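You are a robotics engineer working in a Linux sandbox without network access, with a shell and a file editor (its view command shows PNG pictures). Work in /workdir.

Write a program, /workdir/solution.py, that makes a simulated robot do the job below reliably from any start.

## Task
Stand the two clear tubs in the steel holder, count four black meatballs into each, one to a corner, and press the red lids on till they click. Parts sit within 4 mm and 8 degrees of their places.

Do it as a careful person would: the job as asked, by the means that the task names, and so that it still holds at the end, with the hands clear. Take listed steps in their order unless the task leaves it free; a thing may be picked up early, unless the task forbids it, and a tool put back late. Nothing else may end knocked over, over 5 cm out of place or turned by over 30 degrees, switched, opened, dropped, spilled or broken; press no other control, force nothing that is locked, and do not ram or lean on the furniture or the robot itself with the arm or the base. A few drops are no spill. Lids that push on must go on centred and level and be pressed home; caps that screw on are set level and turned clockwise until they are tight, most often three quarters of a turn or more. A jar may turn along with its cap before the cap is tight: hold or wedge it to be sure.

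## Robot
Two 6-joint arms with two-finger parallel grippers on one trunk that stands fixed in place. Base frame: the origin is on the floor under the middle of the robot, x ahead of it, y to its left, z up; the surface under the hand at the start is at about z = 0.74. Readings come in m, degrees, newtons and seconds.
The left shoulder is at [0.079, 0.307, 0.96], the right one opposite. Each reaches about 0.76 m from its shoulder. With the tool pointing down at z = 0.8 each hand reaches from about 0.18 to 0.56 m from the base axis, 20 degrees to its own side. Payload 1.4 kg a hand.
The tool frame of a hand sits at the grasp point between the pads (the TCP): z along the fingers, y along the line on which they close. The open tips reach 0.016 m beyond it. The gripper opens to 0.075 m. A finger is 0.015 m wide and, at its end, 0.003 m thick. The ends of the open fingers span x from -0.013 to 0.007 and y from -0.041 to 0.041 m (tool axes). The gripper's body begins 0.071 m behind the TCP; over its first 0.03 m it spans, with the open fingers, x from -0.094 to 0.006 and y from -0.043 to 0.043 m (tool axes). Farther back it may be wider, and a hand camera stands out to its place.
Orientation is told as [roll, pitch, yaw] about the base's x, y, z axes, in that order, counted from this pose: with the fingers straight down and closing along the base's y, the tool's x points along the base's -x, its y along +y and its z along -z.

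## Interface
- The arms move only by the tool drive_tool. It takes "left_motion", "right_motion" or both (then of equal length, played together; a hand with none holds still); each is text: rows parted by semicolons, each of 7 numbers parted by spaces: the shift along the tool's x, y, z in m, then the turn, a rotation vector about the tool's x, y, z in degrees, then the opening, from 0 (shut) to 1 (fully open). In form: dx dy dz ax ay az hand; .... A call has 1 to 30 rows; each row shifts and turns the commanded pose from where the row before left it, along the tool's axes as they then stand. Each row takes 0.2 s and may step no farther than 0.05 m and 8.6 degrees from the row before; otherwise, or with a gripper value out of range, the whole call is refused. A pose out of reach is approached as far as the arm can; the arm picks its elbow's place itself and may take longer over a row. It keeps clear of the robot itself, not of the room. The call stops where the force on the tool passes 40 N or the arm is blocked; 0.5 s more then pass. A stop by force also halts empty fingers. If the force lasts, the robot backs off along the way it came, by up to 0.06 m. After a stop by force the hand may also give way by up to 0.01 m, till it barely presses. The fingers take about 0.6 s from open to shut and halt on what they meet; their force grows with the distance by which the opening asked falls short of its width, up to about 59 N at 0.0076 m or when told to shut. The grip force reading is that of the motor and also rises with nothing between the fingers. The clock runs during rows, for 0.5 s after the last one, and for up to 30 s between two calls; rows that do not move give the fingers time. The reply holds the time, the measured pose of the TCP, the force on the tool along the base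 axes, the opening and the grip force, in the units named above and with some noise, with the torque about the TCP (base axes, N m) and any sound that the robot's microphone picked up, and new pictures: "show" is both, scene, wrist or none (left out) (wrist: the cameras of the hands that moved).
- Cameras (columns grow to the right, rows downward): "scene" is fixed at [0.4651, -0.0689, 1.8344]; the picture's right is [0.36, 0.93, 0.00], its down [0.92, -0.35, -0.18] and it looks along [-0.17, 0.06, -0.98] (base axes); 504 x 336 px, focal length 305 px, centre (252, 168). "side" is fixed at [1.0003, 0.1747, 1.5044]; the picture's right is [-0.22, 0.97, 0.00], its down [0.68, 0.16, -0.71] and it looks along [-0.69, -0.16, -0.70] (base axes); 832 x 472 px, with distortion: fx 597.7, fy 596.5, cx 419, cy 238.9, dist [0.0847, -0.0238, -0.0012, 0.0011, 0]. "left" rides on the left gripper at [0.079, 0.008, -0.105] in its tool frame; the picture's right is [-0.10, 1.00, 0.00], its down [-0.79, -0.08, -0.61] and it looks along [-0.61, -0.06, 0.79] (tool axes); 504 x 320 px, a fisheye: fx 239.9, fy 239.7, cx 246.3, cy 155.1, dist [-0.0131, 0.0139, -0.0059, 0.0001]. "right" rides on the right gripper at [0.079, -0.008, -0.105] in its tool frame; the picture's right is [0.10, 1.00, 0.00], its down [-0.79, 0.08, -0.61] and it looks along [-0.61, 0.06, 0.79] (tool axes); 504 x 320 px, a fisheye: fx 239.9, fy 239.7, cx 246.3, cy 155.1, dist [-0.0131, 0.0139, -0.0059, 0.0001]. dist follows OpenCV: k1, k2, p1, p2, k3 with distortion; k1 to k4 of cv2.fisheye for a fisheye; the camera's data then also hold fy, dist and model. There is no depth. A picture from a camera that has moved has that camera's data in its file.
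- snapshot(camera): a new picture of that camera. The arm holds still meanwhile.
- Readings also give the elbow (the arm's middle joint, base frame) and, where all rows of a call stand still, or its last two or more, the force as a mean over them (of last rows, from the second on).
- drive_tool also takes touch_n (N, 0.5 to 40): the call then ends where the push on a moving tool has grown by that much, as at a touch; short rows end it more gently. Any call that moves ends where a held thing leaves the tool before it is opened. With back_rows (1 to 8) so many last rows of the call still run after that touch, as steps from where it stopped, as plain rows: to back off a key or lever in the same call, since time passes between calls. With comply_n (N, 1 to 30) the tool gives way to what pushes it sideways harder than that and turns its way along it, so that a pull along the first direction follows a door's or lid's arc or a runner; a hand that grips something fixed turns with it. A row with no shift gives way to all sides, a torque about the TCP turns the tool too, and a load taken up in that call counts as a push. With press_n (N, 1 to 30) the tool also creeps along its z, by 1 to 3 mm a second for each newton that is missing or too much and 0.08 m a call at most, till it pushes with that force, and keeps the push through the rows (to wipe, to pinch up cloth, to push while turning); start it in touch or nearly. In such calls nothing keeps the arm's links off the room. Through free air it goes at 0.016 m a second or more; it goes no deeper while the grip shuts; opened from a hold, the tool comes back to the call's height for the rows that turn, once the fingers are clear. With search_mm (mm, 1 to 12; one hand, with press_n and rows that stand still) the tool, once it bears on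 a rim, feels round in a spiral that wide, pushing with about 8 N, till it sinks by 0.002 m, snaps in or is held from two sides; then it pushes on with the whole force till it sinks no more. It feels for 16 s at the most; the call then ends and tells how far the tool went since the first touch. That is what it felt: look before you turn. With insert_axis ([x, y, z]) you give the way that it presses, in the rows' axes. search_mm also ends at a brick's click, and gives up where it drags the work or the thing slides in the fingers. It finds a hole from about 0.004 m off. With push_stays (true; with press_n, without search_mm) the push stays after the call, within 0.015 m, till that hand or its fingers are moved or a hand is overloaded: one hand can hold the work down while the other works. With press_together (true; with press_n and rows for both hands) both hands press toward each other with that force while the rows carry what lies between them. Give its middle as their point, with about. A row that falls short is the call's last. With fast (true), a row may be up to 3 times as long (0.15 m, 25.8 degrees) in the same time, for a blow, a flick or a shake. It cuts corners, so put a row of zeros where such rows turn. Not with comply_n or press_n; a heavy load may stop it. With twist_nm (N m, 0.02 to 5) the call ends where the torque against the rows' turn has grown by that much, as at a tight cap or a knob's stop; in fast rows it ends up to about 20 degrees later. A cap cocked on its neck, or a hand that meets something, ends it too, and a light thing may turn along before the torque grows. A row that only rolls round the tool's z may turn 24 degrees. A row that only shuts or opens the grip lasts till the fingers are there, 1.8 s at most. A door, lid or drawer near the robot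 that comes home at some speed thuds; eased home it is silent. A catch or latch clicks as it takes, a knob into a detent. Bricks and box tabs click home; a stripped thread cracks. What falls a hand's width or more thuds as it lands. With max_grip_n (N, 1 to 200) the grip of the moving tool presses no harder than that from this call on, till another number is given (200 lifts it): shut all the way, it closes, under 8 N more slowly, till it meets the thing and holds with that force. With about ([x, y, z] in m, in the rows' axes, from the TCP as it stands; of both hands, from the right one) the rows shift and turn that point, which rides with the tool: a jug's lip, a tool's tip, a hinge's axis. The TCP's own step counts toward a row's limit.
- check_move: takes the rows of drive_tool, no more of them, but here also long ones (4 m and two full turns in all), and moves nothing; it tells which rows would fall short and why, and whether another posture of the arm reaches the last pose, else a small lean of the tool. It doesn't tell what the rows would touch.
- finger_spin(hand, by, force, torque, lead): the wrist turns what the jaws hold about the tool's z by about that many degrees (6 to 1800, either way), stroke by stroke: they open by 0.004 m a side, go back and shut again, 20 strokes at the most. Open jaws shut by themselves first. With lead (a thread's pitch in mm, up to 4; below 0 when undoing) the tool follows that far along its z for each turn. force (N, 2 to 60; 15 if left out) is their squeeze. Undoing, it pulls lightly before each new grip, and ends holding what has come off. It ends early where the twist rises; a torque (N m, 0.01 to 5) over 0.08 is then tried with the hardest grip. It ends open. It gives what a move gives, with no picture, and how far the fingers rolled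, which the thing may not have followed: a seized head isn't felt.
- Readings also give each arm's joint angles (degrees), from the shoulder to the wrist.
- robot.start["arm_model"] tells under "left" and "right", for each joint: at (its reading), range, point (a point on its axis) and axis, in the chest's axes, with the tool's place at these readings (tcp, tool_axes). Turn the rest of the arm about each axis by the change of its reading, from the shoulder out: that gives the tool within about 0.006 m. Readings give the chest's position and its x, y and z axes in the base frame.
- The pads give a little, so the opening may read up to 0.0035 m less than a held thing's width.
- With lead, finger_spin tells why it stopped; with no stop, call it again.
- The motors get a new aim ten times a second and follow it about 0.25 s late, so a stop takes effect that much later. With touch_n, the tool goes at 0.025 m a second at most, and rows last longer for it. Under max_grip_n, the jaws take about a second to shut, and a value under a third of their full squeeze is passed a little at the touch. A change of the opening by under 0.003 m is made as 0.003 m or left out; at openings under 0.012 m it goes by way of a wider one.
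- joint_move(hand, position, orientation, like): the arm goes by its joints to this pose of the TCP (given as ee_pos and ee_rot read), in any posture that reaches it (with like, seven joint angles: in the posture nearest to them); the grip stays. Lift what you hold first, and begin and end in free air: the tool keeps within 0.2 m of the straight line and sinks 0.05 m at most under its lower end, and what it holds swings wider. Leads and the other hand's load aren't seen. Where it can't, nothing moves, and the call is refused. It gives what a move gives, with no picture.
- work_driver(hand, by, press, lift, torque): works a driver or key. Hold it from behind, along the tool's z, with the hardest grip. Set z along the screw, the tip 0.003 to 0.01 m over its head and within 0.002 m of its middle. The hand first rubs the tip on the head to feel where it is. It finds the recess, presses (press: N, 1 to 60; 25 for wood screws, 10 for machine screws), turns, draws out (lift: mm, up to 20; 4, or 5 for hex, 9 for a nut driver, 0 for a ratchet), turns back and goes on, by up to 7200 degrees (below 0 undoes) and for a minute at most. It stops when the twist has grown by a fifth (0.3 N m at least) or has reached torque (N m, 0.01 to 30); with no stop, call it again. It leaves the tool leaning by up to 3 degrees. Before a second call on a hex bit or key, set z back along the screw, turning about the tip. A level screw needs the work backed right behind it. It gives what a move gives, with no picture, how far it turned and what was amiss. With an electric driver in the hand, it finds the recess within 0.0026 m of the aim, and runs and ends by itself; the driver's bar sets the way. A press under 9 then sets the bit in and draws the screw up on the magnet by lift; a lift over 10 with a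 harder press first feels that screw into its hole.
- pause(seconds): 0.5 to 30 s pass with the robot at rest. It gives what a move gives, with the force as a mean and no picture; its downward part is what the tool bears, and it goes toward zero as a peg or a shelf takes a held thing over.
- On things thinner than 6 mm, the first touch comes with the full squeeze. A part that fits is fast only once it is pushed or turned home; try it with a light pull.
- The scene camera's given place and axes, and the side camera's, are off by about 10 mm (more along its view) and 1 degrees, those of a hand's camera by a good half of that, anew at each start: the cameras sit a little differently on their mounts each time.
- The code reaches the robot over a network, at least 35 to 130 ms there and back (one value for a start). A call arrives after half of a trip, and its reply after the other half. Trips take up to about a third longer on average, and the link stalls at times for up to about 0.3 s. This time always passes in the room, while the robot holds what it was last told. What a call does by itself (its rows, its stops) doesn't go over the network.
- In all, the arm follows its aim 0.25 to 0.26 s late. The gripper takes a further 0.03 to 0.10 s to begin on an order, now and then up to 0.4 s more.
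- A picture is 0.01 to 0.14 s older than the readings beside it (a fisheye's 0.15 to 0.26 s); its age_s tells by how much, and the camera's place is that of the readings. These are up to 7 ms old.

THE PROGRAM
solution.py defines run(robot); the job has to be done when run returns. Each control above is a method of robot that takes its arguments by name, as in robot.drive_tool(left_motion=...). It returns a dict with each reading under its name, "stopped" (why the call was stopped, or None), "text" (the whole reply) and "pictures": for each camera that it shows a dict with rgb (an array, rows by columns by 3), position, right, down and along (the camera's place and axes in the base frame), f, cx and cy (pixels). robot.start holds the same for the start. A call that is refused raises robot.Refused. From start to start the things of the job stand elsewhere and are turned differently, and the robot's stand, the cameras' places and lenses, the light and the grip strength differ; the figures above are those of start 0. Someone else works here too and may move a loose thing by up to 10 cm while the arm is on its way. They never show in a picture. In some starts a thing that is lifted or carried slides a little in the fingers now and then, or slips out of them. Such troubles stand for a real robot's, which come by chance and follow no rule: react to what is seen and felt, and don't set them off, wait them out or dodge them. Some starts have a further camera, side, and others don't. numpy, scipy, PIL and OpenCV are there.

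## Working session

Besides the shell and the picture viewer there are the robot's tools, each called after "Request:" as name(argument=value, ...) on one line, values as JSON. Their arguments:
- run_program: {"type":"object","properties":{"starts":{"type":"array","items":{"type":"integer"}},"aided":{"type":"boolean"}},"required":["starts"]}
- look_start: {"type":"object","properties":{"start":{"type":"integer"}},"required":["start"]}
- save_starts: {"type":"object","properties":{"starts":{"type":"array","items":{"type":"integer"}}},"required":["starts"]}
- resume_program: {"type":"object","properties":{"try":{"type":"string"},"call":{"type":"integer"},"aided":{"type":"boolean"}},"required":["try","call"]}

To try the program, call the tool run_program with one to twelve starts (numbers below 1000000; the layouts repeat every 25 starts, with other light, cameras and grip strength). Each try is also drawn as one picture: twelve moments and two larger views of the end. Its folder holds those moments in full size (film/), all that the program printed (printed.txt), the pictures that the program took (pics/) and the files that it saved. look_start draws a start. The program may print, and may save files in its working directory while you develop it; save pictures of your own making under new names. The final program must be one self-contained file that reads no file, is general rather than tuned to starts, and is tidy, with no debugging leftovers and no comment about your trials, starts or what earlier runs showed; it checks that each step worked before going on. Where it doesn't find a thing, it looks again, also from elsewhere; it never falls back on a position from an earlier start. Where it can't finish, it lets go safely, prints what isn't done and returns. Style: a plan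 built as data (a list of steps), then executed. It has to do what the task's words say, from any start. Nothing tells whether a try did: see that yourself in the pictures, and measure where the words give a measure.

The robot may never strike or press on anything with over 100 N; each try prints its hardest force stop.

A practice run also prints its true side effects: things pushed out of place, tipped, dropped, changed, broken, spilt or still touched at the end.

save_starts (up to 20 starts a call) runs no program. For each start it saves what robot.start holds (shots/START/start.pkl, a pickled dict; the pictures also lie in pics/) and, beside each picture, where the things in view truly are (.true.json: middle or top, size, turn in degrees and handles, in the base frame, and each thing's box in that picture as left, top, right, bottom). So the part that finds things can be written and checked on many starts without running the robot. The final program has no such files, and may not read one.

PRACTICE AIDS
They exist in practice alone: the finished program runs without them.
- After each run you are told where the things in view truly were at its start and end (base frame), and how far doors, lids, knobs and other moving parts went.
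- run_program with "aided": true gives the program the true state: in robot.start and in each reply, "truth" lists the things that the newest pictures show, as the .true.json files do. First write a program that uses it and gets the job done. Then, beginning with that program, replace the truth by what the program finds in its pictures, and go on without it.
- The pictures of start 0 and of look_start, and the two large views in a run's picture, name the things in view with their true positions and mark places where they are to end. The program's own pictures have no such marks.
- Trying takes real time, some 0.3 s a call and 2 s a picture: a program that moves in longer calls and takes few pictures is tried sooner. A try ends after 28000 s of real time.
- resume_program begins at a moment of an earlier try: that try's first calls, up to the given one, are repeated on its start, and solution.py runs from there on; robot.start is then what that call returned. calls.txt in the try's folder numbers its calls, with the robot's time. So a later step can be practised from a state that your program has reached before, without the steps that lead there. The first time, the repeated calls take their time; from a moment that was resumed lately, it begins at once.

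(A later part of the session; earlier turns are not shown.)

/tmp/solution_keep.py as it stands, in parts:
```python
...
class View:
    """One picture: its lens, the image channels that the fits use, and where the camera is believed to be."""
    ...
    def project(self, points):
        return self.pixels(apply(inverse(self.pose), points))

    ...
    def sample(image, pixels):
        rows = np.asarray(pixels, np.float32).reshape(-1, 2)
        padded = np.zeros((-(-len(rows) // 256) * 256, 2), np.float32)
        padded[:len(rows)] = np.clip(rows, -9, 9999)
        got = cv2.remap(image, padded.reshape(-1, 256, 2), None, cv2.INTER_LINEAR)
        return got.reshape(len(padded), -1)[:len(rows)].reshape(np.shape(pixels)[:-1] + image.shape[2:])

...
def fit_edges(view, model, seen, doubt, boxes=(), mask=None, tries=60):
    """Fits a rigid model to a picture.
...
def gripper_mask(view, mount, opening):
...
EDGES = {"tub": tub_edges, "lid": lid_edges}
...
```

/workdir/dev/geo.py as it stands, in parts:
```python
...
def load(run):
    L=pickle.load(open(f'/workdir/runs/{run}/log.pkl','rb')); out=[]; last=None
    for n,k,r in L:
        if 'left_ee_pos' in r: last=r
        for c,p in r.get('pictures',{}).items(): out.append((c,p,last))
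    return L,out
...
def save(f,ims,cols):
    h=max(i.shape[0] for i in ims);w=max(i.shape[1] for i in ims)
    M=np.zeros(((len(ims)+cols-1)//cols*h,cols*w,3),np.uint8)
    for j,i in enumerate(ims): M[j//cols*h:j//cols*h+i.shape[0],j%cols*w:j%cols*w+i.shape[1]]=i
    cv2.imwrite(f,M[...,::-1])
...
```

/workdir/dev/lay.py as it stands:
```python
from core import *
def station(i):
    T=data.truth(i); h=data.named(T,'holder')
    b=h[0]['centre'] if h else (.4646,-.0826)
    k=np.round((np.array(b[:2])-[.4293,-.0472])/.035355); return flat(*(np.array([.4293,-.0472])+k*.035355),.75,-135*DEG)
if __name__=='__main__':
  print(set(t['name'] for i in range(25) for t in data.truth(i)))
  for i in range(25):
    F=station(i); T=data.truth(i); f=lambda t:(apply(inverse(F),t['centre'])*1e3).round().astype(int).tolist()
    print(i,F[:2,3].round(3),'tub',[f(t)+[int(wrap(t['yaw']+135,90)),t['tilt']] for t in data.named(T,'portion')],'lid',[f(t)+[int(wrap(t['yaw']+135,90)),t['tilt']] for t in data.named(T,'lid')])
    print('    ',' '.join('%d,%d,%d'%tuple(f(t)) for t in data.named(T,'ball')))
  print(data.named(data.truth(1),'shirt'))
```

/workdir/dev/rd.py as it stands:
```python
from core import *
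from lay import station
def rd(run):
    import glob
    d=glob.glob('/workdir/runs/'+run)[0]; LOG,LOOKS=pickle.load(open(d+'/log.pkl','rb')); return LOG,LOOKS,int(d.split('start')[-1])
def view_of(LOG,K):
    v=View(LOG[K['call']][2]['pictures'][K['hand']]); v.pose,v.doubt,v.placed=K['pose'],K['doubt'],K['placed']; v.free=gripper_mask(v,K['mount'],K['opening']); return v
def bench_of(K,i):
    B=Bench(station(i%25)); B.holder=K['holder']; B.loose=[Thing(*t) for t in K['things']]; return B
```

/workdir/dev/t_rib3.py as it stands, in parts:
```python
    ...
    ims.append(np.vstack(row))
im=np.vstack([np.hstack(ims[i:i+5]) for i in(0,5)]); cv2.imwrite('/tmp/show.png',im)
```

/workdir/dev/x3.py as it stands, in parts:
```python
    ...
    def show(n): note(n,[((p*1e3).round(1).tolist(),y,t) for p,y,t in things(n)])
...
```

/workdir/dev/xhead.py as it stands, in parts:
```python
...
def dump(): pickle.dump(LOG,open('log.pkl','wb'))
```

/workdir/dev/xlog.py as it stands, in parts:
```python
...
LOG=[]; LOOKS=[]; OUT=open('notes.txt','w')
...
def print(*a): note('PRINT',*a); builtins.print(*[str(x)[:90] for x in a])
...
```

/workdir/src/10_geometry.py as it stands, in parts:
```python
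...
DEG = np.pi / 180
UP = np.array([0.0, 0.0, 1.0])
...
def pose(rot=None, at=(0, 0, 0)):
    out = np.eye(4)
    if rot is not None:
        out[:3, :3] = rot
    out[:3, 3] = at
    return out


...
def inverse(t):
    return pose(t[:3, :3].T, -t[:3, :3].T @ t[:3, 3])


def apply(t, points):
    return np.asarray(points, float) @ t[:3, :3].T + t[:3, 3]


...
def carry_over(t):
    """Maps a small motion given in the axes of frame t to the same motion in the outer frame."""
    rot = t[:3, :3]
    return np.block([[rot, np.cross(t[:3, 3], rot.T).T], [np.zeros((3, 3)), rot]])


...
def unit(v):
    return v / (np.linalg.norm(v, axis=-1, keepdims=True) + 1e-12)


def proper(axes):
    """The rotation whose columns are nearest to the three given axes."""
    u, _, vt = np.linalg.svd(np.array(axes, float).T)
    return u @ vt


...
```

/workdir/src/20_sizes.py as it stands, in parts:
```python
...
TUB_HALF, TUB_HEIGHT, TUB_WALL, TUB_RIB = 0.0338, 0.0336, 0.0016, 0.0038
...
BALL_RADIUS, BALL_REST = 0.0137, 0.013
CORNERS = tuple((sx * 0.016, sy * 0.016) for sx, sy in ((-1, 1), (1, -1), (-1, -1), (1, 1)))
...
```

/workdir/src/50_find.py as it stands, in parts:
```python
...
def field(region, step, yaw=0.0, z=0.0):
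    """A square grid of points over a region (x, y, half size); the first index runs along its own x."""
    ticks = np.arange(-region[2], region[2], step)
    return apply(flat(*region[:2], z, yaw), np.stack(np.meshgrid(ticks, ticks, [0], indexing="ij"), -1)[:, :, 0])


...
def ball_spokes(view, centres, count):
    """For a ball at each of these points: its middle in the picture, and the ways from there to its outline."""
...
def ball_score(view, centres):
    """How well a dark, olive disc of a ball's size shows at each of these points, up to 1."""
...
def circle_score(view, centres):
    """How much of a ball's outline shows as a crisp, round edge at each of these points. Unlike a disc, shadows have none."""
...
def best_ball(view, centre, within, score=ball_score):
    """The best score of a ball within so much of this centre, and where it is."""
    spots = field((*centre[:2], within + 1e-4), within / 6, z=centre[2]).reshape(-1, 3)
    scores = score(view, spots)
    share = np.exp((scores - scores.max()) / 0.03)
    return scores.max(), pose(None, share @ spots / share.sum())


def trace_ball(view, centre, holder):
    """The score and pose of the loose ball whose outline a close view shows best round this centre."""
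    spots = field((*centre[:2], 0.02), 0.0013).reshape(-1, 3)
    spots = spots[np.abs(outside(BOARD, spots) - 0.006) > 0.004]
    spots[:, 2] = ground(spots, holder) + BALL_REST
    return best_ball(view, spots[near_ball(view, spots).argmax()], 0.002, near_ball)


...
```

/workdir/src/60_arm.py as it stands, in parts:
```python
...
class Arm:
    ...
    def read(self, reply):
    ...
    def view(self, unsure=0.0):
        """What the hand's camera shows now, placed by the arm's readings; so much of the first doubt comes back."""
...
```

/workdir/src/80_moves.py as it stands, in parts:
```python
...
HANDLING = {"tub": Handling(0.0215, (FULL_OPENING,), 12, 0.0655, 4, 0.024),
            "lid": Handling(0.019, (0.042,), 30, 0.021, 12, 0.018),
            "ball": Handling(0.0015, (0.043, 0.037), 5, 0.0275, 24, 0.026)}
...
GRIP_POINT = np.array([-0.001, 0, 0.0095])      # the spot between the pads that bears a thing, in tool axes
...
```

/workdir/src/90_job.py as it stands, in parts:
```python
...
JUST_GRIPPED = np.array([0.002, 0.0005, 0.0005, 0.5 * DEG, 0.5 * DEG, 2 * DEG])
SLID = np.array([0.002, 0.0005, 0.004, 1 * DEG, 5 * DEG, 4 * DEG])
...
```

```bash
cd /workdir/dev; cat > t_shadow.py <<'E'
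import sys,glob,re
from rd import *
np.set_printoptions(precision=1,suppress=True,linewidth=220)
rows=[]
for d in sorted(glob.glob('/workdir/runs/02[5-8]*')):
    run=d.split('/')[-1]
    try: LOG,LOOKS,i=rd(run)
    except Exception: continue
    N=open(d+'/notes.txt').read()
    calls={int(m.group(1)) for m in re.finditer(r"\[(\d+)\]   shown ",N)}
    for K in LOOKS:
        if K['call'] not in calls or K['held'] or not K['placed'] or K['opening']>.05: continue
        T=[x[1] for x in K['truth'] if 'ball' in x[0]]
        if not T: continue
        tip=apply(K['tool'],GRIP_POINT)
        true=min(T,key=lambda c:np.linalg.norm((c-tip)[:2]))
        if np.linalg.norm((true-tip)[:2])>.015: continue
        v=view_of(LOG,K)
        s,w=best_ball(v,true,.003,near_ball)
        s2,w2=trace_ball(v,true,K['holder'])
        rows.append((run,K['call'],(tip-true)[2],s,s2,np.linalg.norm((w2[:3,3]-true)[:2])))
        if s<.68 or rows[-1][-1]>.004: print(run,K['call'],'h %.0f'%((tip-true)[2]*1e3),'true %.2f'%s,(w[:3,3]-true)*1e3,'trace %.2f'%s2,(w2[:3,3]-true)*1e3,'circ %.2f'%circle_score(v,w[None,:3,3])[0],flush=True)
a=np.array([r[2:] for r in rows]); print(len(a),np.percentile(a[:,1],[1,5,25,50])*100)
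E
OMP_NUM_THREADS=1 timeout 550 python t_shadow.py
```

```text
025_start613 136 h 60 true 0.98 [-0.9 -2.5 -0. ] trace 0.99 [ 0.4 -4.4  1. ] circ 0.82
025_start615 111 h 51 true 0.34 [ 0.2 -0.3 -0. ] trace 0.55 [ -7.8 -11.6  -0. ] circ 0.25
025_start615 113 h 27 true 0.87 [2.9 2.8 0. ] trace 1.13 [ 4.8  4.5 -0. ] circ 0.70
025_start615 150 h 33 true 0.88 [2.9 2.1 0. ] trace 1.13 [ 5.4  1.2 -0. ] circ 0.76
025_start615 285 h 52 true 0.76 [2.8 0.6 0. ] trace 1.19 [11.2  0.9  1. ] circ 0.60
025_start623 113 h 21 true 0.83 [ 0.1  1.3 -0. ] trace 0.87 [ 0.2  4.6 -0. ] circ 0.69
026_start700 155 h 51 true 0.98 [ 0.1  2.8 -0. ] trace 1.12 [-0.2  4.3  1. ] circ 0.80
026_start700 171 h 29 true 0.41 [-1.3  1.6  0. ] trace 0.45 [-2.1  1.3  1. ] circ 0.43
026_start709 135 h 25 true 1.08 [-0.7 -0.3 -0. ] trace 1.13 [-13.2   7.1 -10. ] circ 0.92
027_start801 169 h 25 true 0.92 [0.1 2.  0. ] trace 1.00 [ 0.3  5.5 -0. ] circ 0.72
027_start803 145 h 27 true 0.53 [-2.2  1.3  0. ] trace 0.53 [-2.2  1.3 -0. ] circ 0.64
027_start803 183 h 51 true 0.62 [ 0.4 -0.3  0. ] trace 0.62 [ 0.5 -0.3 -0. ] circ 0.67
027_start803 198 h 72 true 0.73 [ 2.1 -2.4  0. ] trace 0.76 [ 8.2 -0.8  2. ] circ 0.71
027_start804 115 h 26 true 0.47 [-2.6  0.1  0. ] trace 0.47 [-2.8  0.2 -0. ] circ 0.57
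027_start804 170 h 27 true 1.03 [-0.6  2.6  0. ] trace 1.08 [-1.   4.3 -0. ] circ 0.82
027_start805 177 h 58 true 0.58 [-1.9  0.4 -0. ] trace 0.58 [-0.4  0.8  2. ] circ 0.66
027_start805 178 h 27 true 0.51 [-0.8  0.2  0. ] trace 0.60 [-2.1  0.3  2. ] circ 0.52
027_start805 191 h 23 true 0.67 [-0.9  1.1  0. ] trace 0.69 [-4.4  3.3 -0. ] circ 0.62
027_start807 147 h 51 true 0.99 [-1.5  2.4  0. ] trace 1.02 [-2.2  3.4 -0. ] circ 0.79
027_start807 148 h 23 true 0.77 [-0.3  0.3  0. ] trace 0.82 [-3.2  4.2 -0. ] circ 0.64
027_start810 209 h 58 true 0.79 [0.5 2.  0. ] trace 0.84 [-0.7  5.2 -0. ] circ 0.67
027_start810 211 h 28 true 0.84 [0.8 2.2 0. ] trace 0.83 [-0.5  5.2 -0. ] circ 0.66
027_start810 245 h 62 true 0.51 [-2.2  0.4 -0. ] trace 0.53 [-1.3  0.1  1. ] circ 0.45
027_start810 247 h 26 true 0.33 [-1.4  1.4 -0. ] trace 0.35 [0.2 1.1 1. ] circ 0.47
027_start810 266 h 64 true 0.64 [-2.3  0.2  0. ] trace 0.65 [-1.3  0.3  1. ] circ 0.60
027_start810 267 h 27 true 0.28 [-0.1  1.9  0. ] trace 0.34 [15.2  1.6  8.6] circ 0.38
028_start814 175 h 51 true 1.13 [-1.4  2.6 -0. ] trace 1.14 [-1.8  4.  -0. ] circ 0.91
028_start814 176 h 25 true 0.85 [-1.   2.2  0. ] trace 0.87 [-1.5  5.3 -0. ] circ 0.71
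028_start818 182 h 54 true 0.59 [0.1 0.2 0. ] trace 0.60 [-0.5  0.2 -0. ] circ 0.63
028_start819 65 h 56 true 0.67 [-0.2  1.2  0. ] trace 0.67 [-0.3  1.1 -0. ] circ 0.58
028_start819 66 h 27 true 0.56 [-1.2  1.1  0. ] trace 0.56 [-1.2  1.1 -0. ] circ 0.58
028_start820 51 h 28 true 0.66 [ 0.5  1.9 -0. ] trace 0.65 [ 0.5  2.  -0. ] circ 0.63
028_start820 173 h 64 true 0.67 [-0.9 -0.7  0. ] trace 0.65 [ 1.  -1.2  2. ] circ 0.61
028_start820 187 h 50 true 0.68 [-2.2  0.8  0. ] trace 0.70 [-5.8  1.   1. ] circ 0.58
028_start820 188 h 29 true 0.60 [-2.   1.2  0. ] trace 0.65 [-6.5  3.1  1. ] circ 0.51
028_start822 64 h 57 true 0.61 [-1.7  1.1 -0. ] trace 0.62 [-1.8  1.1 -0. ] circ 0.57
028_start822 65 h 28 true 0.30 [-1.3 -0.5  0. ] trace 0.48 [ -6.  -16.6  -0. ] circ 0.28
028_start822 79 h 58 true 0.67 [-1.9  1.8  0. ] trace 0.70 [-2.4  2.  -0. ] circ 0.61
028_start822 80 h 28 true 0.54 [-2.4  1.  -0. ] trace 0.56 [  4.5 -12.6  -0. ] circ 0.54
028_start822 97 h 56 true 0.58 [-2.2  1.3  0. ] trace 0.60 [-2.2  1.3 -0. ] circ 0.52
028_start822 98 h 27 true 0.42 [-1.9  0.  -0. ] trace 0.48 [-10.9 -16.5  -0. ] circ 0.45
028_start822 111 h 55 true 0.55 [-1.1  1.3 -0. ] trace 0.56 [-1.4  1.3 -0. ] circ 0.53
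028_start822 112 h 29 true 0.41 [-2.1  0.9 -0. ] trace 0.55 [-15.  -16.1  -0. ] circ 0.41
028_start822 124 h 57 true 0.57 [-1.1  1.1  0. ] trace 0.58 [-1.6  0.9 -0. ] circ 0.55
028_start822 125 h 28 true 0.38 [-1.9 -0.4 -0. ] trace 0.53 [ -7.6 -16.2  -0. ] circ 0.36
028_start824 157 h 59 true 0.58 [-0.4  0.7  0. ] trace 0.61 [10.   3.5  2. ] circ 0.49
028_start824 158 h 29 true 0.62 [-0.5  1.2  0. ] trace 0.69 [11.1  4.3  2. ] circ 0.53
028_start824 169 h 58 true 0.51 [-0.3  0.4  0. ] trace 0.53 [0.5 0.8 1. ] circ 0.55
477 [ 40.1  62.3  95.1 108.4]
```

```bash
cd /workdir/dev; cat > t_sh2.py <<'E'
from rd import *
cases=[('025_start615',111),('027_start810',267),('027_start810',247),('026_start700',171),('028_start824',157),('028_start822',65),('028_start822',112),('027_start804',115),('028_start820',188),('025_start615',285),('026_start709',135),('027_start803',198)]
tiles=[];last=None
for run,c in cases:
    if run!=last: LOG,LOOKS,i=rd(run); last=run
    K=[k for k in LOOKS if k['call']==c][0]; v=view_of(LOG,K)
    T=[x[1] for x in K['truth'] if 'ball' in x[0]]; tip=apply(K['tool'],GRIP_POINT); true=min(T,key=lambda c:np.linalg.norm((c-tip)[:2]))
    u=v.project(true).astype(int); im=np.pad(LOG[c][2]['pictures'][K['hand']]['rgb'],((50,50),(50,50),(0,0)))[u[1]:u[1]+100,u[0]:u[0]+100]
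    im=(255*(im/255)**.6).astype(np.uint8); im=cv2.resize(im,(380,380),interpolation=cv2.INTER_CUBIC); cv2.putText(im,run[-3:]+' %d'%c,(3,15),0,.5,(0,255,0)); tiles.append(im)
from PIL import Image
Image.fromarray(np.vstack([np.hstack(tiles[k:k+4]) for k in (0,4,8)])).save('/tmp/show.png')
E
OMP_NUM_THREADS=1 python t_sh2.py
```

```text
(no output)
```

View /tmp/show.png

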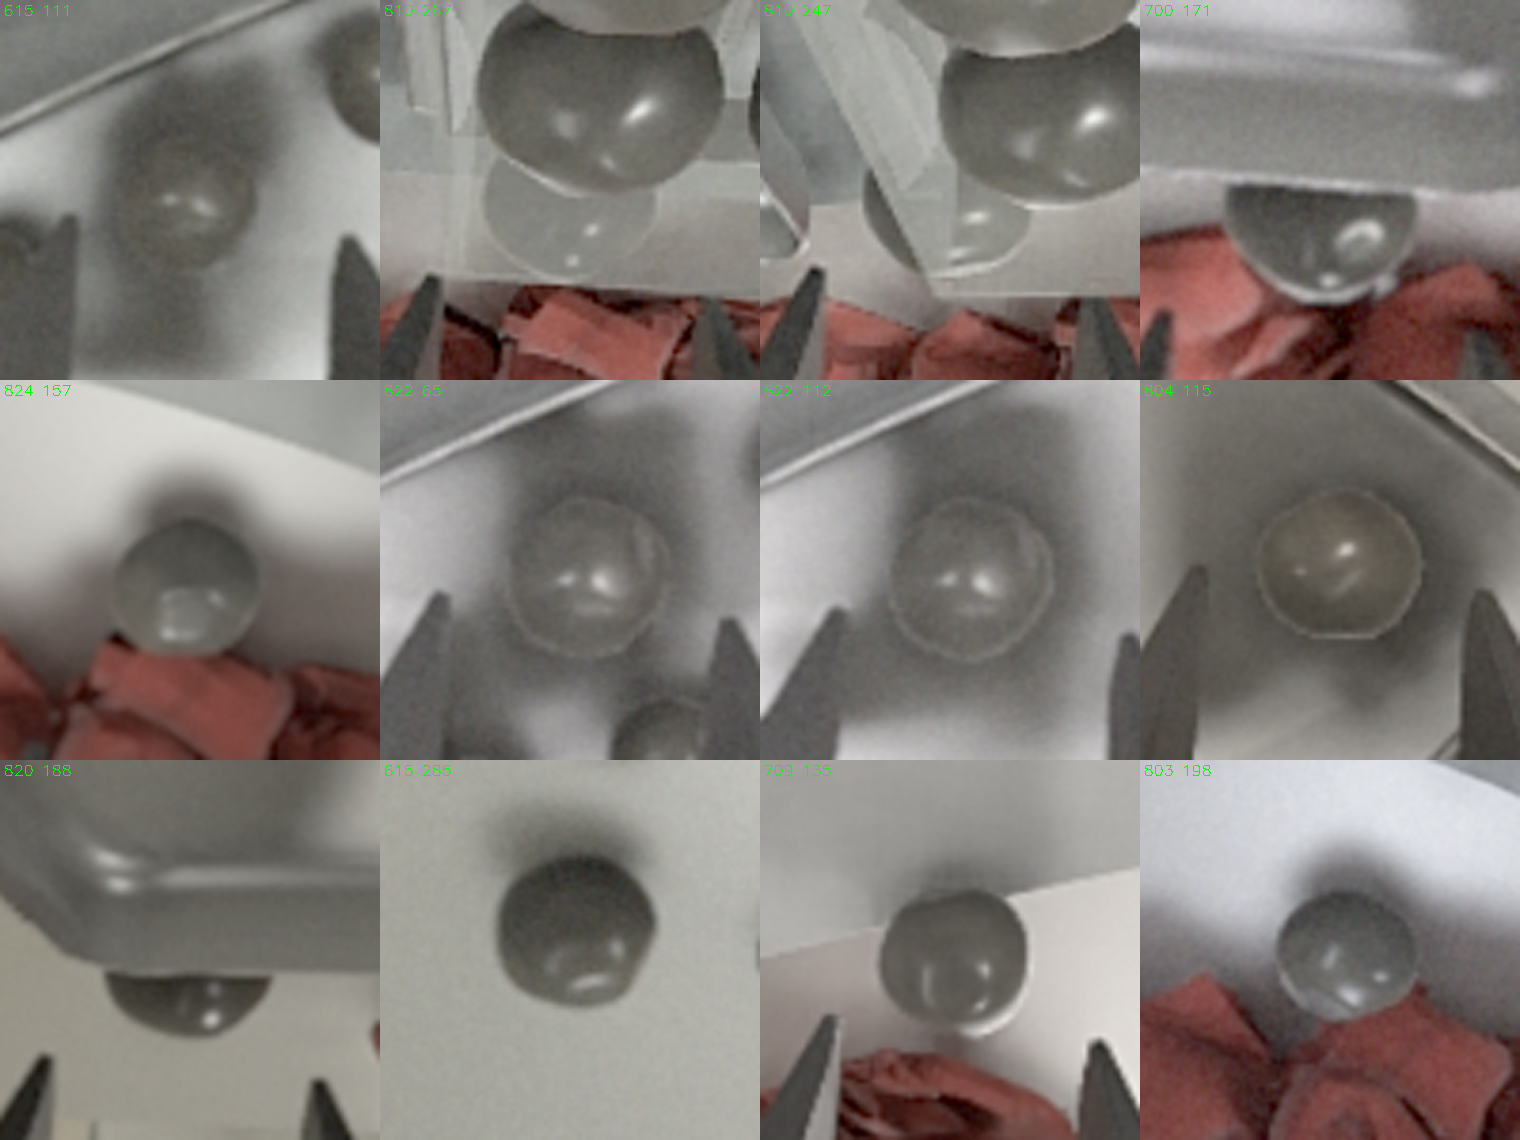

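```bash
cd /workdir/dev; cat > t_sh3.py <<'E'
import sys,glob,re
from rd import *
out=[]
for d in sorted(glob.glob('/workdir/runs/02[4-8]*')):
    run=d.split('/')[-1]
    try: LOG,LOOKS,i=rd(run)
    except Exception: continue
    N=open(d+'/notes.txt').read()
    calls={int(m.group(1)) for m in re.finditer(r"\[(\d+)\]   shown ",N)}
    for K in LOOKS:
        if K['call'] not in calls or K['held'] or not K['placed'] or K['opening']>.05: continue
        T=[x[1] for x in K['truth'] if 'ball' in x[0]]
        if not T: continue
        tip=apply(K['tool'],GRIP_POINT)
        true=min(T,key=lambda c:np.linalg.norm((c-tip)[:2]))
        if np.linalg.norm((true-tip)[:2])>.015: continue
        v=view_of(LOG,K)
        s,w=best_ball(v,true,.003,near_ball)
        if s<.85 or np.random.rand()<.15:
            out.append((run,K['call'],LOG[K['call']][2]['pictures'][K['hand']],{k:K[k] for k in ('pose','doubt','placed','mount','opening','holder')},true,T))
pickle.dump(out,open('/tmp/shadow.pkl','wb')); print(len(out))
E
OMP_NUM_THREADS=1 timeout 550 python t_sh3.py; cat core.py; sed -n 1,110p ../src/30_view.py
```

```text
128
import glob as _g, pickle, sys
for _f in sorted(_g.glob('/workdir/src/[0-9]*.py')): exec(compile(open(_f).read(),_f,'exec'))
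import geo, data
from geo import save, load
np.set_printoptions(precision=2,suppress=True,linewidth=200)
U=np.array([1e3,1e3,1e3,57.3,57.3,57.3])
def tool_of(r,h): return geo.tool(r,h)
def overlay(view,edges,seen,s=2,im=None,col=(0,255,0),gamma=1):
    if im is None: im=cv2.resize((255*(view.rgb/255)**gamma).astype(np.uint8),None,fx=s,fy=s,interpolation=cv2.INTER_CUBIC)
    for e in edges:
        uv=view.pixels(apply(seen,np.linspace(e.a,e.b,max(3,int(np.linalg.norm(np.subtract(e.a,e.b))/.006)))))
        for u in np.clip(uv,-50,2000): cv2.circle(im,(int(((u[0]+.5)*s-.5)*16),int(((u[1]+.5)*s-.5)*16)),12,col,-1,cv2.LINE_AA,4)
    return im
def bundle(items,make,par,psig,iters=5,tries=20):
    """items: dict(view,seen,doubt,boxes,mask,...); make(par,item,eye)->edges"""
    par0=par.copy()
    for it in range(iters):
        H=np.diag(1/psig**2); g=(par0-par)/psig**2; sup=[]; rs=[]; G={}
        for I in items:
            v=I['view']; m=I.get('mask',v.free); bx=I['boxes'](par) if 'boxes' in I else ()
            f=fit_edges(v,lambda eye:make(par,I,eye),I['seen'],I['doubt'],bx,m,tries); I['fit']=f
            if f.count<6 or f.support<I.get('min',.3): continue
            sup.append(f.support)
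            eye=inverse(f.pose)[:3,3]; E=make(par,I,eye); pc,ow=cut_up(v,E,f.pose,bx,m)
            J,wh,st=edge_peaks(v,E,pc,ow,f.pose,np.eye(6)*1e-12,m)
            bl=1.5 if it<iters-2 else .8
            mt=12*st*np.exp(-.5*(wh/bl)**2); sh=mt/(1+mt.sum(1,keepdims=True)); w=sh.sum(1)/.5*np.array([E[o].weight for o in ow]); r=(sh*wh).sum(1)/(sh.sum(1)+1e-9); rs.append(r[w>.8])
            fr=np.array([np.linalg.norm(p[3]-E[o].a)/np.linalg.norm(np.subtract(E[o].b,E[o].a)) for p,o in zip(pc,ow)])
            K=np.zeros((len(ow),len(par)))
            for k in range(len(par)):
                q=par.copy();q[k]+=1e-5; E2=make(q,I,eye)
                if len(E2)!=len(E): continue
                d=np.array([E2[o].a+t*np.subtract(E2[o].b,E2[o].a) for o,t in zip(ow,fr)])-pc[:,3]
                K[:,k]=(J[:,:3]*d).sum(1)/1e-5
            r=r+J@six_of(inverse(I['seen'])@f.pose)
            Z=G.setdefault(I.get('group',id(I)),[np.linalg.inv(I['doubt']),0,0])
            Z[0]=Z[0]+J.T@(J*w[:,None]); Z[1]=Z[1]+J.T@(K*w[:,None]); Z[2]=Z[2]+J.T@(w*r)
            H+=K.T@(K*w[:,None]); g+=K.T@(w*r)
        for A,B,a in G.values(): H-=B.T@np.linalg.solve(A,B); g-=B.T@np.linalg.solve(A,a)
        par=par+np.linalg.solve(H,g)
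        print(it,len(sup),'support %.2f'%np.mean(sup),'rms %.2f'%np.concatenate(rs).std())
    return par,np.sqrt(np.diag(np.linalg.inv(H)))
def cached():
    out=pickle.load(open('/workdir/dev/views.pkl','rb'))
    for I in out:
        v=I['view']=View(I['pic']); v.pose=I['pose']; v.doubt=spread(.0007,.0007,.2,.2); v.free=gripper_mask(v,I['mount'],I['opening'])
    return out
def crop(view,at,half=.06,size=400,im=None,s=1,stretch=False):
    c=view.project(np.array(at)); r=int(half*view.focal[0]/np.linalg.norm(view.eye-at)*1.15)
    im=view.rgb if im is None else im; k=size/(2*r*s)
    M=np.array([[k,0,size/2-k*((c[0]+.5)*s-.5)],[0,k,size/2-k*((c[1]+.5)*s-.5)]]); o=cv2.warpAffine(im.astype(np.float32),M,(size,size),flags=cv2.INTER_CUBIC)
    if stretch: lo,hi=np.percentile(o[o>0],[25,99]) if (o>0).any() else (0,1); o=(o-lo)/(hi-lo)*200+30
    return np.clip(o,0,255).astype(np.uint8)
def fixed(cam=None):
    out=[I for I in pickle.load(open('/workdir/dev/fixed.pkl','rb')) if cam in(None,I['cam'])]
    for I in out: v=I['view']=View(I['pic']); v.pose=I['pose']; v.doubt=spread(.0015,.001,.2,.2); v.free=I['free'].astype(np.float32)
    return out
# ---------------------------------------------------------------- pictures

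class View:
    """One picture: its lens, the image channels that the fits use, and where the camera is believed to be."""

    def __init__(self, picture):
        self.focal = np.array([picture["f"], picture.get("fy", picture["f"])], float)
        self.centre = np.array([picture["cx"], picture["cy"]], float) - 0.5
        self.dist = np.array(picture.get("dist", np.zeros(5)), float)
        self.fisheye = picture.get("model") == "fisheye"
        self.told = pose(proper([picture["right"], picture["down"], picture["along"]]), picture["position"])
        self.pose = self.told
        self.doubt = spread(0.012, 0.02, 1.3, 1.3)
        rgb = np.asarray(picture["rgb"], np.float32)
        grey = rgb[(rgb.min(2) > 0.6 * rgb.max(2)) & (rgb.min(2) > 40) & (rgb.max(2) < 245)]
        cast = np.median(grey / grey.mean(1, keepdims=True), 0) if len(grey) else np.ones(3, np.float32)
        self.rgb = rgb / cast
        logs = np.log(self.rgb + 16)
        self.light, self.value = self.rgb.mean(2), self.rgb.max(2)
        self.red = self.rgb[..., 0] - self.rgb[..., 1:].mean(2)
        self.tint = (logs[..., 0] + logs[..., 1]) / 2 - logs[..., 2]
        height, width = self.light.shape
        self.grid = np.stack(np.meshgrid(np.arange(width), np.arange(height)), -1).astype(float)
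        self.lens = np.ones((height, width), np.float32)
        if self.fisheye:
            rim = cv2.blur(self.value, (3, 3)) < 9
            rim &= np.linalg.norm(self.grid - self.centre, axis=-1) > 0.9 * self.focal[0]
            self.lens[ndimage.binary_dilation(rim, iterations=5)] = 0
        self.free = self.lens

    @property
    def eye(self):
        return self.pose[:3, 3]

    def pixels(self, points):
        """Pixels of points given in the camera's frame."""
        xy, z, k = points[..., :2], points[..., 2:], self.dist
        if self.fisheye:
            radius = np.linalg.norm(xy, axis=-1, keepdims=True) + 1e-12
            angle = np.arctan2(radius, z)
            a2 = np.minimum(angle, 1.4) ** 2
            plane = xy / radius * angle * (1 + a2 * (k[0] + a2 * (k[1] + a2 * (k[2] + a2 * k[3]))))
        else:
            plane = xy / np.maximum(z, 1e-3)
            r2 = np.minimum((plane ** 2).sum(-1, keepdims=True), 1.5)
            slant = plane @ k[[3, 2]]
            plane = plane * (1 + r2 * (k[0] + r2 * (k[1] + r2 * k[4])) + 2 * slant[..., None]) + r2 * k[[3, 2]]
        return plane * self.focal + self.centre

    def project(self, points):
        return self.pixels(apply(inverse(self.pose), points))

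    def rays(self, pixels):
        """Unit rays through pixels, in the camera's frame."""
        def undistorted(uv):
            plane = (uv - self.centre) / self.focal
            if not self.fisheye:
                return unit(np.concatenate([plane, np.ones_like(plane[..., :1])], -1))
            angle = np.linalg.norm(plane, axis=-1, keepdims=True)
            return np.concatenate([unit(plane) * np.sin(angle), np.cos(angle)], -1)

        guess = pixels = np.asarray(pixels, float)
        for _ in range(4):
            guess = guess + pixels - self.pixels(undistorted(guess))
        return undistorted(guess)

    def on_plane(self, pixels, z):
        rays = self.rays(pixels) @ self.pose[:3, :3].T
        return self.eye + rays * (z - self.eye[2]) / np.minimum(rays[..., 2:], -1e-3)

    @staticmethod
    def sample(image, pixels):
        rows = np.asarray(pixels, np.float32).reshape(-1, 2)
        padded = np.zeros((-(-len(rows) // 256) * 256, 2), np.float32)
        padded[:len(rows)] = np.clip(rows, -9, 9999)
        got = cv2.remap(image, padded.reshape(-1, 256, 2), None, cv2.INTER_LINEAR)
        return got.reshape(len(padded), -1)[:len(rows)].reshape(np.shape(pixels)[:-1] + image.shape[2:])

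    def sees(self, points):
        return self.sample(self.free, self.project(points)) > 0.99


# ---------------------------------------------------------------- fitting edge models to a picture

# An edge runs from a to b. Its cue names how it shows; inside is a point on the side where the cue is high.
Edge = namedtuple("Edge", "a b cue inside weight", defaults=(None, 1.0))
Fit = namedtuple("Fit", "pose doubt info pull support count score")

# cue: image channel, profile, sign (0: either way round), the contrast that counts as half sure
CUES = {"step": ("light", "slope", 0, 0.10), "red": ("red", "slope", 1, 0.15), "dark": ("value", "slope", -1, 0.15),
        "tint": ("tint", "slope", 1, 0.02), "dim": ("light", "slope", 0, 0.04), "line": ("light", "ridge", 1, 0.03),
        "rib": ("tint", "ridge", 1, 0.008)}
PROFILE_STEP = 0.5


def ring(corners, cue, inside=None, weight=1.0):
    return [Edge(a, b, cue, inside, weight) for a, b in zip(corners, np.roll(corners, -1, 0))]


def box_outline(low, high, eye, cue, weight=1.0):
    """The edges that make the silhouette of a box seen from eye."""
    ends, middle, edges = np.array([low, high], float), (np.array(low) + high) / 2, []
    facing = np.array([eye < ends[0], eye > ends[1]])
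    for axis, i, j in itertools.product(range(3), (0, 1), (0, 1)):
        u, v = (axis + 1) % 3, (axis + 2) % 3
        if facing[i, u] != facing[j, v]:
            line = ends.copy()
            line[:, u], line[:, v] = ends[i, u], ends[j, v]
            edges.append(Edge(line[0], line[1], cue, middle, weight))
    return edges
```

```bash
cd /workdir/dev; cat > t_sh4.py <<'E'
from core import *
D=pickle.load(open('/tmp/shadow.pkl','rb'))
def mk(soft,scale,inw,side=2):
    def circ(view, centres):
        middle, spokes = ball_spokes(view, centres, 28)
        L=np.log(view.value + 8)
        if soft: L=L-cv2.GaussianBlur(L,(0,0),soft)
        slopes = np.dstack([ndimage.gaussian_filter(L, 0.9, order=order) for order in ((0, 1), (1, 0))])
        out, crisp = unit(spokes), 0
        for share in (0.95, 1, 1.05):
            slope = view.sample(slopes, middle + share * spokes)
            outward, sideways = (slope * out).sum(-1), np.abs(slope[..., 0] * out[..., 1] - slope[..., 1] * out[..., 0])
            crisp = np.maximum(crisp, np.tanh((np.maximum(outward, -outward*inw) - side * sideways) / scale))
        clear = view.sample(view.free, middle + 1.1 * spokes) > 0.99
        return (crisp * clear).sum(-1) / np.maximum(clear.sum(-1), 20)
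    return circ
V={'old':mk(0,.05,.5),'old1':mk(0,.03,1),'s3':mk(3,.03,1),'s3b':mk(3,.02,1),'s2':mk(2,.015,1),'s4':mk(4,.03,1),'s3h':mk(3,.02,.5)}
R={k:[] for k in V}
for run,c,pic,K,true,T in D:
    v=View(pic); v.pose=K['pose']; v.free=gripper_mask(v,K['mount'],K['opening'])
    spots=field((*true[:2],.026),.0013,z=true[2]).reshape(-1,3)
    rays=unit(spots-v.eye); d=np.min([np.linalg.norm(np.cross(t-v.eye,rays),axis=1) for t in T],0); d0=np.linalg.norm(np.cross(true-v.eye,rays),axis=1)
    b=.2*ball_score(v,spots)
    for k,f in V.items():
        s=f(v,spots)+b; R[k].append((s[d0<.0045].max(),s[d>.007].max(),d0[np.where(d0<.0045,s,-9).argmax()]))
for k,r in R.items():
    r=np.array(r); m=r[:,0]-r[:,1]; print(k,'pos',np.percentile(r[:,0],[0,3,10,50]),'neg',np.percentile(r[:,1],[50,90,97,100]),'margin',np.sort(m)[:12],'err %.2f'%(r[:,2].mean()*1e3))
pickle.dump(R,open('/tmp/R.pkl','wb'))
for n,(run,c,*_) in enumerate(D):
    if R['old'][n][0]<.6 or R['s3b'][n][0]<.6: print(run,c,np.array(R['old'][n][:2]),np.array(R['s3b'][n][:2]),np.array(R['s3'][n][:2]))
E
OMP_NUM_THREADS=1 timeout 550 python t_sh4.py
```

```text
old pos [0.28 0.35 0.53 0.83] neg [0.44 0.56 0.68 0.95] margin [-0.2  -0.19 -0.17 -0.12 -0.11 -0.1  -0.05 -0.03  0.01  0.01  0.02  0.04] err 1.65
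old1 pos [0.42 0.57 0.69 0.95] neg [0.57 0.71 0.79 1.06] margin [-0.18 -0.12 -0.1  -0.07  0.02  0.02  0.02  0.06  0.06  0.07  0.07  0.08] err 1.82
s3 pos [0.37 0.52 0.64 0.91] neg [0.46 0.57 0.7  0.97] margin [-0.14 -0.12 -0.04 -0.03  0.06  0.09  0.13  0.14  0.15  0.15  0.17  0.19] err 1.81
s3b pos [0.43 0.63 0.72 0.97] neg [0.54 0.65 0.78 1.06] margin [-0.14 -0.13 -0.06 -0.01  0.09  0.1   0.1   0.12  0.14  0.14  0.14  0.16] err 1.83
s2 pos [0.44 0.65 0.74 0.97] neg [0.53 0.67 0.72 1.02] margin [-0.16 -0.15 -0.11 -0.08  0.1   0.1   0.13  0.15  0.16  0.16  0.16  0.17] err 1.87
s4 pos [0.36 0.54 0.66 0.93] neg [0.49 0.6  0.73 1.01] margin [-0.2  -0.12 -0.04 -0.03  0.06  0.1   0.12  0.13  0.15  0.15  0.15  0.16] err 1.77
s3h pos [0.39 0.52 0.65 0.9 ] neg [0.41 0.49 0.57 0.82] margin [-0.07 -0.01 -0.    0.06  0.06  0.07  0.11  0.18  0.2   0.21  0.24  0.25] err 1.73
025_start615 111 [0.34 0.54] [0.52 0.53] [0.42 0.45]
026_start700 171 [0.42 0.28] [0.54 0.61] [0.49 0.53]
027_start803 145 [0.5  0.46] [0.7  0.54] [0.64 0.47]
027_start803 183 [0.6  0.39] [0.77 0.57] [0.7  0.47]
027_start804 115 [0.44 0.43] [0.76 0.57] [0.69 0.47]
027_start805 177 [0.57 0.45] [0.71 0.5 ] [0.66 0.41]
027_start805 178 [0.56 0.34] [0.83 0.53] [0.78 0.43]
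027_start810 245 [0.52 0.2 ] [0.72 0.38] [0.62 0.31]
027_start810 247 [0.31 0.28] [0.43 0.57] [0.39 0.51]
027_start810 267 [0.28 0.39] [0.45 0.59] [0.37 0.51]
028_start818 182 [0.57 0.44] [0.76 0.46] [0.69 0.38]
028_start819 66 [0.53 0.46] [0.88 0.44] [0.8  0.38]
028_start820 51 [0.59 0.45] [0.78 0.44] [0.68 0.38]
028_start822 65 [0.28 0.46] [0.68 0.5 ] [0.57 0.43]
028_start822 80 [0.53 0.55] [0.78 0.57] [0.7  0.48]
028_start822 97 [0.57 0.53] [0.8  0.47] [0.7 0.4]
028_start822 98 [0.35 0.48] [0.65 0.51] [0.54 0.45]
028_start822 111 [0.53 0.52] [0.72 0.5 ] [0.63 0.43]
028_start822 112 [0.36 0.54] [0.74 0.57] [0.63 0.48]
028_start822 124 [0.54 0.43] [0.8  0.46] [0.72 0.39]
028_start822 125 [0.35 0.46] [0.65 0.55] [0.53 0.48]
028_start824 157 [0.55 0.6 ] [0.73 0.43] [0.67 0.36]
028_start824 169 [0.52 0.42] [0.68 0.37] [0.58 0.3 ]
```

```bash
cd /workdir/dev; cat > t_sh5.py <<'E'
import sys,glob,re
from rd import *
out=[]
for d in sorted(glob.glob('/workdir/runs/02[5-8]*')):
    run=d.split('/')[-1]
    try: LOG,LOOKS,i=rd(run)
    except Exception: continue
    N=open(d+'/notes.txt').read()
    calls={int(m.group(1)) for m in re.finditer(r"\[(\d+)\] inspect ",N)}
    for K in LOOKS:
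        if K['call'] not in calls or K['held'] or not K['placed']: continue
        T=[x[1] for x in K['truth'] if 'ball' in x[0]]; tubs=[t for t in K['tubs'] if t is not None]
        if not T or not tubs: continue
        ax=K['pose'][:3,2]; tub=max(tubs,key=lambda t:unit(t[:3,3]-K['pose'][:3,3])@ax)
        tt=[x[1] for x in K['truth'] if 'portion' in x[0] and np.linalg.norm(x[1][:2]-tub[:2,3])<.01]
        if not tt: continue
        out.append((run,K['call'],LOG[K['call']][2]['pictures'][K['hand']],{k:K[k] for k in ('pose','doubt','placed','mount','opening','holder')},tub,T,tt[0]))
pickle.dump(out,open('/tmp/intub.pkl','wb')); print(len(out))
E
OMP_NUM_THREADS=1 timeout 550 python t_sh5.py
cat > t_sh6.py <<'E'
exec(open('t_sh4.py').read().split("V={")[0])
D=pickle.load(open('/tmp/intub.pkl','rb'))
V={'old':mk(0,.05,.5),'s3h':mk(3,.02,.5),'s3h25':mk(3,.025,.5),'s3h3':mk(3,.03,.5),'s4h3':mk(4,.03,.5)}
P={k:[] for k in V}; Ng={k:[] for k in V}
for run,c,pic,K,tub,T,tt in D:
    v=View(pic); v.pose=K['pose']; v.free=gripper_mask(v,K['mount'],K['opening'])
    steep=unit(v.eye-tub[:3,3])[2]>np.cos(22*DEG)
    for k,f in V.items():
        E=[]
        for corner in CORNERS:
            cell=apply(tub,[*(.92*np.array(corner)),TUB_WALL+BALL_REST]); t=min(T,key=lambda t:np.linalg.norm(t-cell))
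            s,w=best_ball(v,cell,.007,lambda v,c:f(v,c)+.2*ball_score(v,c))
            if np.linalg.norm((t-cell)[:2])<.008: E.append((s,*((w[:3,3]-t)[:2]*1e3),steep))
            elif np.linalg.norm((t-cell)[:2])>.02: Ng[k].append(s)
        if E:
            E=np.array(E); m=E[:,1:3].mean(0); P[k]+=[(*e,*(e[1:3]-m),len(E)) for e in E]
for k in V:
    p=np.array(P[k]); st=p[p[:,3]>0]; e=np.linalg.norm(st[:,1:3],axis=1); r=np.linalg.norm(st[st[:,6]>=3,4:6],axis=1)
    print(k,len(p),len(st),'pos',np.percentile(p[:,0],[0,1,5,50]),'neg',np.percentile(Ng[k],[50,95,99,100]),'err',np.percentile(e,[50,90,99]),'rel',np.percentile(r,[50,90,99]))
E
OMP_NUM_THREADS=1 timeout 550 python t_sh6.py
```

```text
332
old 853 693 pos [-0.3   0.06  0.62  1.12] neg [0.07 0.16 0.2  0.3 ] err [0.99 1.61 2.16] rel [0.54 0.98 1.34]
s3h 853 693 pos [-0.25  0.09  0.6   1.13] neg [0.17 0.31 0.36 0.43] err [0.99 1.67 2.36] rel [0.58 1.07 1.44]
s3h25 853 693 pos [-0.27  0.08  0.58  1.12] neg [0.15 0.28 0.34 0.4 ] err [1.01 1.65 2.3 ] rel [0.58 1.02 1.42]
s3h3 853 693 pos [-0.28  0.07  0.57  1.11] neg [0.13 0.25 0.3  0.38] err [0.98 1.62 2.3 ] rel [0.56 1.   1.4 ]
s4h3 853 693 pos [-0.26  0.07  0.58  1.12] neg [0.14 0.26 0.31 0.4 ] err [0.99 1.62 2.32] rel [0.58 1.01 1.42]
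```

```bash
cd /workdir/dev; cat > t_sh7.py <<'E'
import re,glob
from rd import *
exec(open('t_sh4.py').read().split("V={")[0])
V={'old':mk(0,.05,.5),'s3h':mk(3,.02,.5)}
R={k:[] for k in V}
for d in sorted(glob.glob('/workdir/runs/02[6-8]*')):
    run=d.split('/')[-1]
    try: LOG,LOOKS,i=rd(run)
    except Exception: continue
    for P,K in zip(LOOKS,LOOKS[1:]):
        if K['held']!='ball' or P['held'] or not K['placed']: continue
        T=[x[1] for x in K['truth'] if 'ball' in x[0]]; c=(K['tool']@K['hold'])[:3,3]
        if not T: continue
        t=min(T,key=lambda t:np.linalg.norm(t-c))
        if np.linalg.norm(t-c)>.012: continue
        v=view_of(LOG,K)
        for k,f in V.items():
            s,w=best_ball(v,t+np.r_[np.random.RandomState(K['call']).randn(2)*.001,0],.004,f); R[k].append((s,*(w[:3,3]-t)[:2]*1e3))
for k in V:
    r=np.array(R[k]); print(k,len(r),np.percentile(r[:,0],[0,2,10,50]),np.percentile(np.linalg.norm(r[:,1:],axis=1),[50,90,97,100]))
E
OMP_NUM_THREADS=1 timeout 550 python t_sh7.py; cd ..; grep -n -B12 -A6 "caught" runs/028_start817/notes.txt | cut -c1-220 | head -60
```

```text
old 172 [0.41 0.44 0.52 0.73] [1.64 2.9  3.81 4.81]
s3h 172 [0.44 0.47 0.62 0.78] [1.64 3.06 3.62 4.93]
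79-[40]   glide [ 3.   3.2 -2.7  0.3 -1.  -0.3] F [-3.3 -1.  -0.3]
80-[41]   glide [ 5.   4.1 -7.6  0.2 -1.2 -0.1] F [ 3.2 -2.1  4.6]
81-[42]   glide [  3.5   2.4 -11.   -0.3  -1.   -0.4] F [ 3.7 -1.4  6.1]
82-[42] hooked [-0.5  1.2  8. ]
83-[42] look r 0.80/188 local [-0.5  0.9  0.9 -0.1 -0.1 -0.1] held err [0.6 1.3 7.7] yaw -0.7 tilt 0.8/0 in [ 5.4  0.  28.1]
84-[43]   glide [-2.4  0.3  0.2  0.1  0.2  0.1] F [ 1.6  0.8 -0.9]
85-[43]   route z [ 63. 113. 113.  57.] ends [17.5 30. ] least 18 mid 44 soft 76
86-[44]   travel 1 [-89, -136, 53] [-0.1  0.2 -1.3  0.9 -0.3  0. ]
87-[44] look r 0.84/120 local [-1.7 -0.8 -1.1  0.1  0.2  0.2] held err [-3.1  0.6  7.7] yaw -0.7 tilt 0.5/2 in [ 5.4  0.  28.1]
88-[45]   glide [-3.5 -0.5 -6.   0.1 -0.1  0.1] F [4.8 1.1 4.6]
89-[47]   fingers 75.0 -> 74.9 0.1N
90-[48]   glide [-2.  -0.2  2.2 -0.   0.  -0. ] F [ 2.   1.1 -0.4]
91:[48] PRINT stand tub 2 in the holder: the tub caught on the holder
92-[48] ===== stand tub 2 in the holder cpu 25
93-[48] grasp right tub [-97, -132, 8] cost 6.5 open 75 lean 20 yaw -120
94-[48]   route z [63. 93.] ends [ 6. 35.] least 6 mid 99 soft 115
95-[49]   travel 1 [-93, -134, 95] [ 0.   0.3 -0.3  0.2 -0.3 -0.1]
96-[49] look r 0.79/121 local [-1.   0.9 -0.5 -0.2  0.1 -0.1] 
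97-[49]   shown ['tub 1.69 err [-0.9 -0.1 -0.1] yaw 0.2 tilt 0.1/0']
```

```bash
cd /workdir/dev; cat > t_tubslid.py <<'E'
import re,glob
from rd import *
from types import SimpleNamespace as NS
np.set_printoptions(precision=1,suppress=True,linewidth=220)
rows=[]
for d in sorted(glob.glob('/workdir/runs/02[3-8]*')):
    run=d.split('/')[-1]
    try: LOG,LOOKS,i=rd(run)
    except Exception: continue
    N=open(d+'/notes.txt').read(); hooked_={int(m.group(1)) for m in re.finditer(r"\[(\d+)\] hooked ",N)}
    for P,K in zip(LOOKS,LOOKS[1:]):
        if K['held']!='tub' or not P['held'] or not K['placed']: continue
        T=[x[1] for x in K['truth'] if 'portion' in x[0]]; c=apply(K['tool']@K['hold'],[0,0,.0168])
        if not T: continue
        t=min(T,key=lambda t:np.linalg.norm(t-c))
        if np.linalg.norm(t-c)>.03: continue
        v=view_of(LOG,K); arm=NS(held=NS(kind='tub'),pose=K['tool'],hold=K['hold'],mount=K['mount'])
        up=arm.pose[2,:3]
        level = pose(proper([np.cross([0, 1, 0], up), [0, 1, 0], up]), apply(arm.hold, HANDLING['tub'].height * UP))
        to=carry_over(inverse(arm.hold)@level); out=[]
        for play in (JUST_GRIPPED,SLID):
            fit=fit_edges(v,EDGES['tub'],inverse(arm.mount)@arm.hold,to@np.diag(play**2)@to.T,mask=v.free,tries=30)
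            c2=apply(K['tool']@arm.mount@fit.pose,[0,0,.0168]); out+=[fit.support,fit.count,*((c2-t)*1e3)]
        rows.append((K['call'] in hooked_,*((c-t)*1e3),*out))
        if abs((c-t)[2])>.003 or np.linalg.norm(c2-t)>.004: print(run,K['call'],K['call'] in hooked_,(c-t)*1e3,'tight %.2f'%out[0],np.array(out[2:5]),'slid %.2f'%out[5],np.array(out[7:]),flush=True)
r=np.array(rows); print(len(r),r[:,0].sum(),np.percentile(r[:,4],[1,10,50])*100)
E
OMP_NUM_THREADS=1 timeout 570 python t_tubslid.py
```

```text
025_start611 37 False [-0.2 -1.1  1.1] tight 0.47 [ 0.5 -1.5  1.6] slid 0.48 [-0.  -2.8  3.3]
025_start615 25 True [-1.2 -0.6  1.2] tight 0.55 [-1.2 -0.9  1.2] slid 0.62 [-3.7 -0.4  2. ]
025_start623 39 False [-0.1  0.2 -0.2] tight 0.54 [0.5 0.5 0.4] slid 0.61 [0.4 3.  3.8]
025_start623 45 True [ 0.4  0.2 -1.1] tight 0.45 [ 0.9 -0.1 -1.7] slid 0.50 [0.8 4.2 0.9]
026_start702 47 True [ 0.6 -0.5  0.6] tight 0.58 [-1.2 -0.8 -0.8] slid 0.64 [-3.5 -1.1 -2.5]
026_start709 45 True [-0.4  0.5 -0.9] tight 0.56 [-0.8 -0.9 -0.8] slid 0.55 [-0.4 -2.5  3.7]
027_start803 47 True [-0.4 -0.2 -0.3] tight 0.54 [-1.5  0.5 -0.6] slid 0.56 [-2.8  0.  -3.2]
027_start804 27 True [ 0.3 -0.2 -0.3] tight 0.58 [-0.8 -1.  -0.9] slid 0.65 [-0.3 -2.1 -4.5]
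027_start804 39 False [0.6 0.4 4.9] tight 0.63 [1.4 0.4 2.6] slid 0.71 [-0.1  0.5  0.3]
027_start804 40 False [0.8 0.2 4.2] tight 0.55 [3.4 0.5 4.5] slid 0.63 [ 0.   1.1 -1. ]
027_start804 45 True [-0.9  0.4  3.4] tight 0.48 [0.9 1.1 3.2] slid 0.66 [-1.5 -0.  -2.3]
027_start810 41 True [-0.6  0.1  0.7] tight 0.55 [-1.2  0.3  0.2] slid 0.61 [-4.1 -0.2 -5. ]
028_start817 36 False [1.3 1.8 8.9] tight 0.43 [ 1.4 -7.5  8.8] slid 0.48 [ 0.4 -1.2  2.2]
028_start817 37 False [0.8 1.7 8.2] tight 0.25 [ 0.5 -0.1  8. ] slid 0.39 [0.5 0.1 1.5]
028_start817 42 True [0.6 1.3 7.7] tight 0.38 [ 1.2 -1.1  6.9] slid 0.42 [1.1 0.6 5.2]
028_start817 44 False [-3.1  0.6  7.7] tight 0.28 [-3.1  0.6  7.2] slid 0.54 [-2.5  0.7 -1. ]
028_start819 45 True [ 0.4 -0.5  0.8] tight 0.63 [-2.  -0.8 -1. ] slid 0.65 [-4.  -0.6 -2.4]
028_start824 40 False [ 0.1 -0.8  7.6] tight 0.46 [-0.7  3.6  6.1] slid 0.62 [ 0.3 -0.1  1.5]
028_start824 41 False [ 0.5 -0.2  6.8] tight 0.46 [-0.2  4.2  5.3] slid 0.60 [0.4 0.4 0.5]
028_start824 45 True [ 1.1 -0.6  5.2] tight 0.64 [-0.3  0.8  1.6] slid 0.70 [ 0.5 -0.9 -0.6]
028_start824 47 False [-0.5 -1.4  6.7] tight 0.48 [-0.4  0.6  3.9] slid 0.60 [-0.4 -1.9 -0.2]
162 53.0 [33.9 47.9 56.4]
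```

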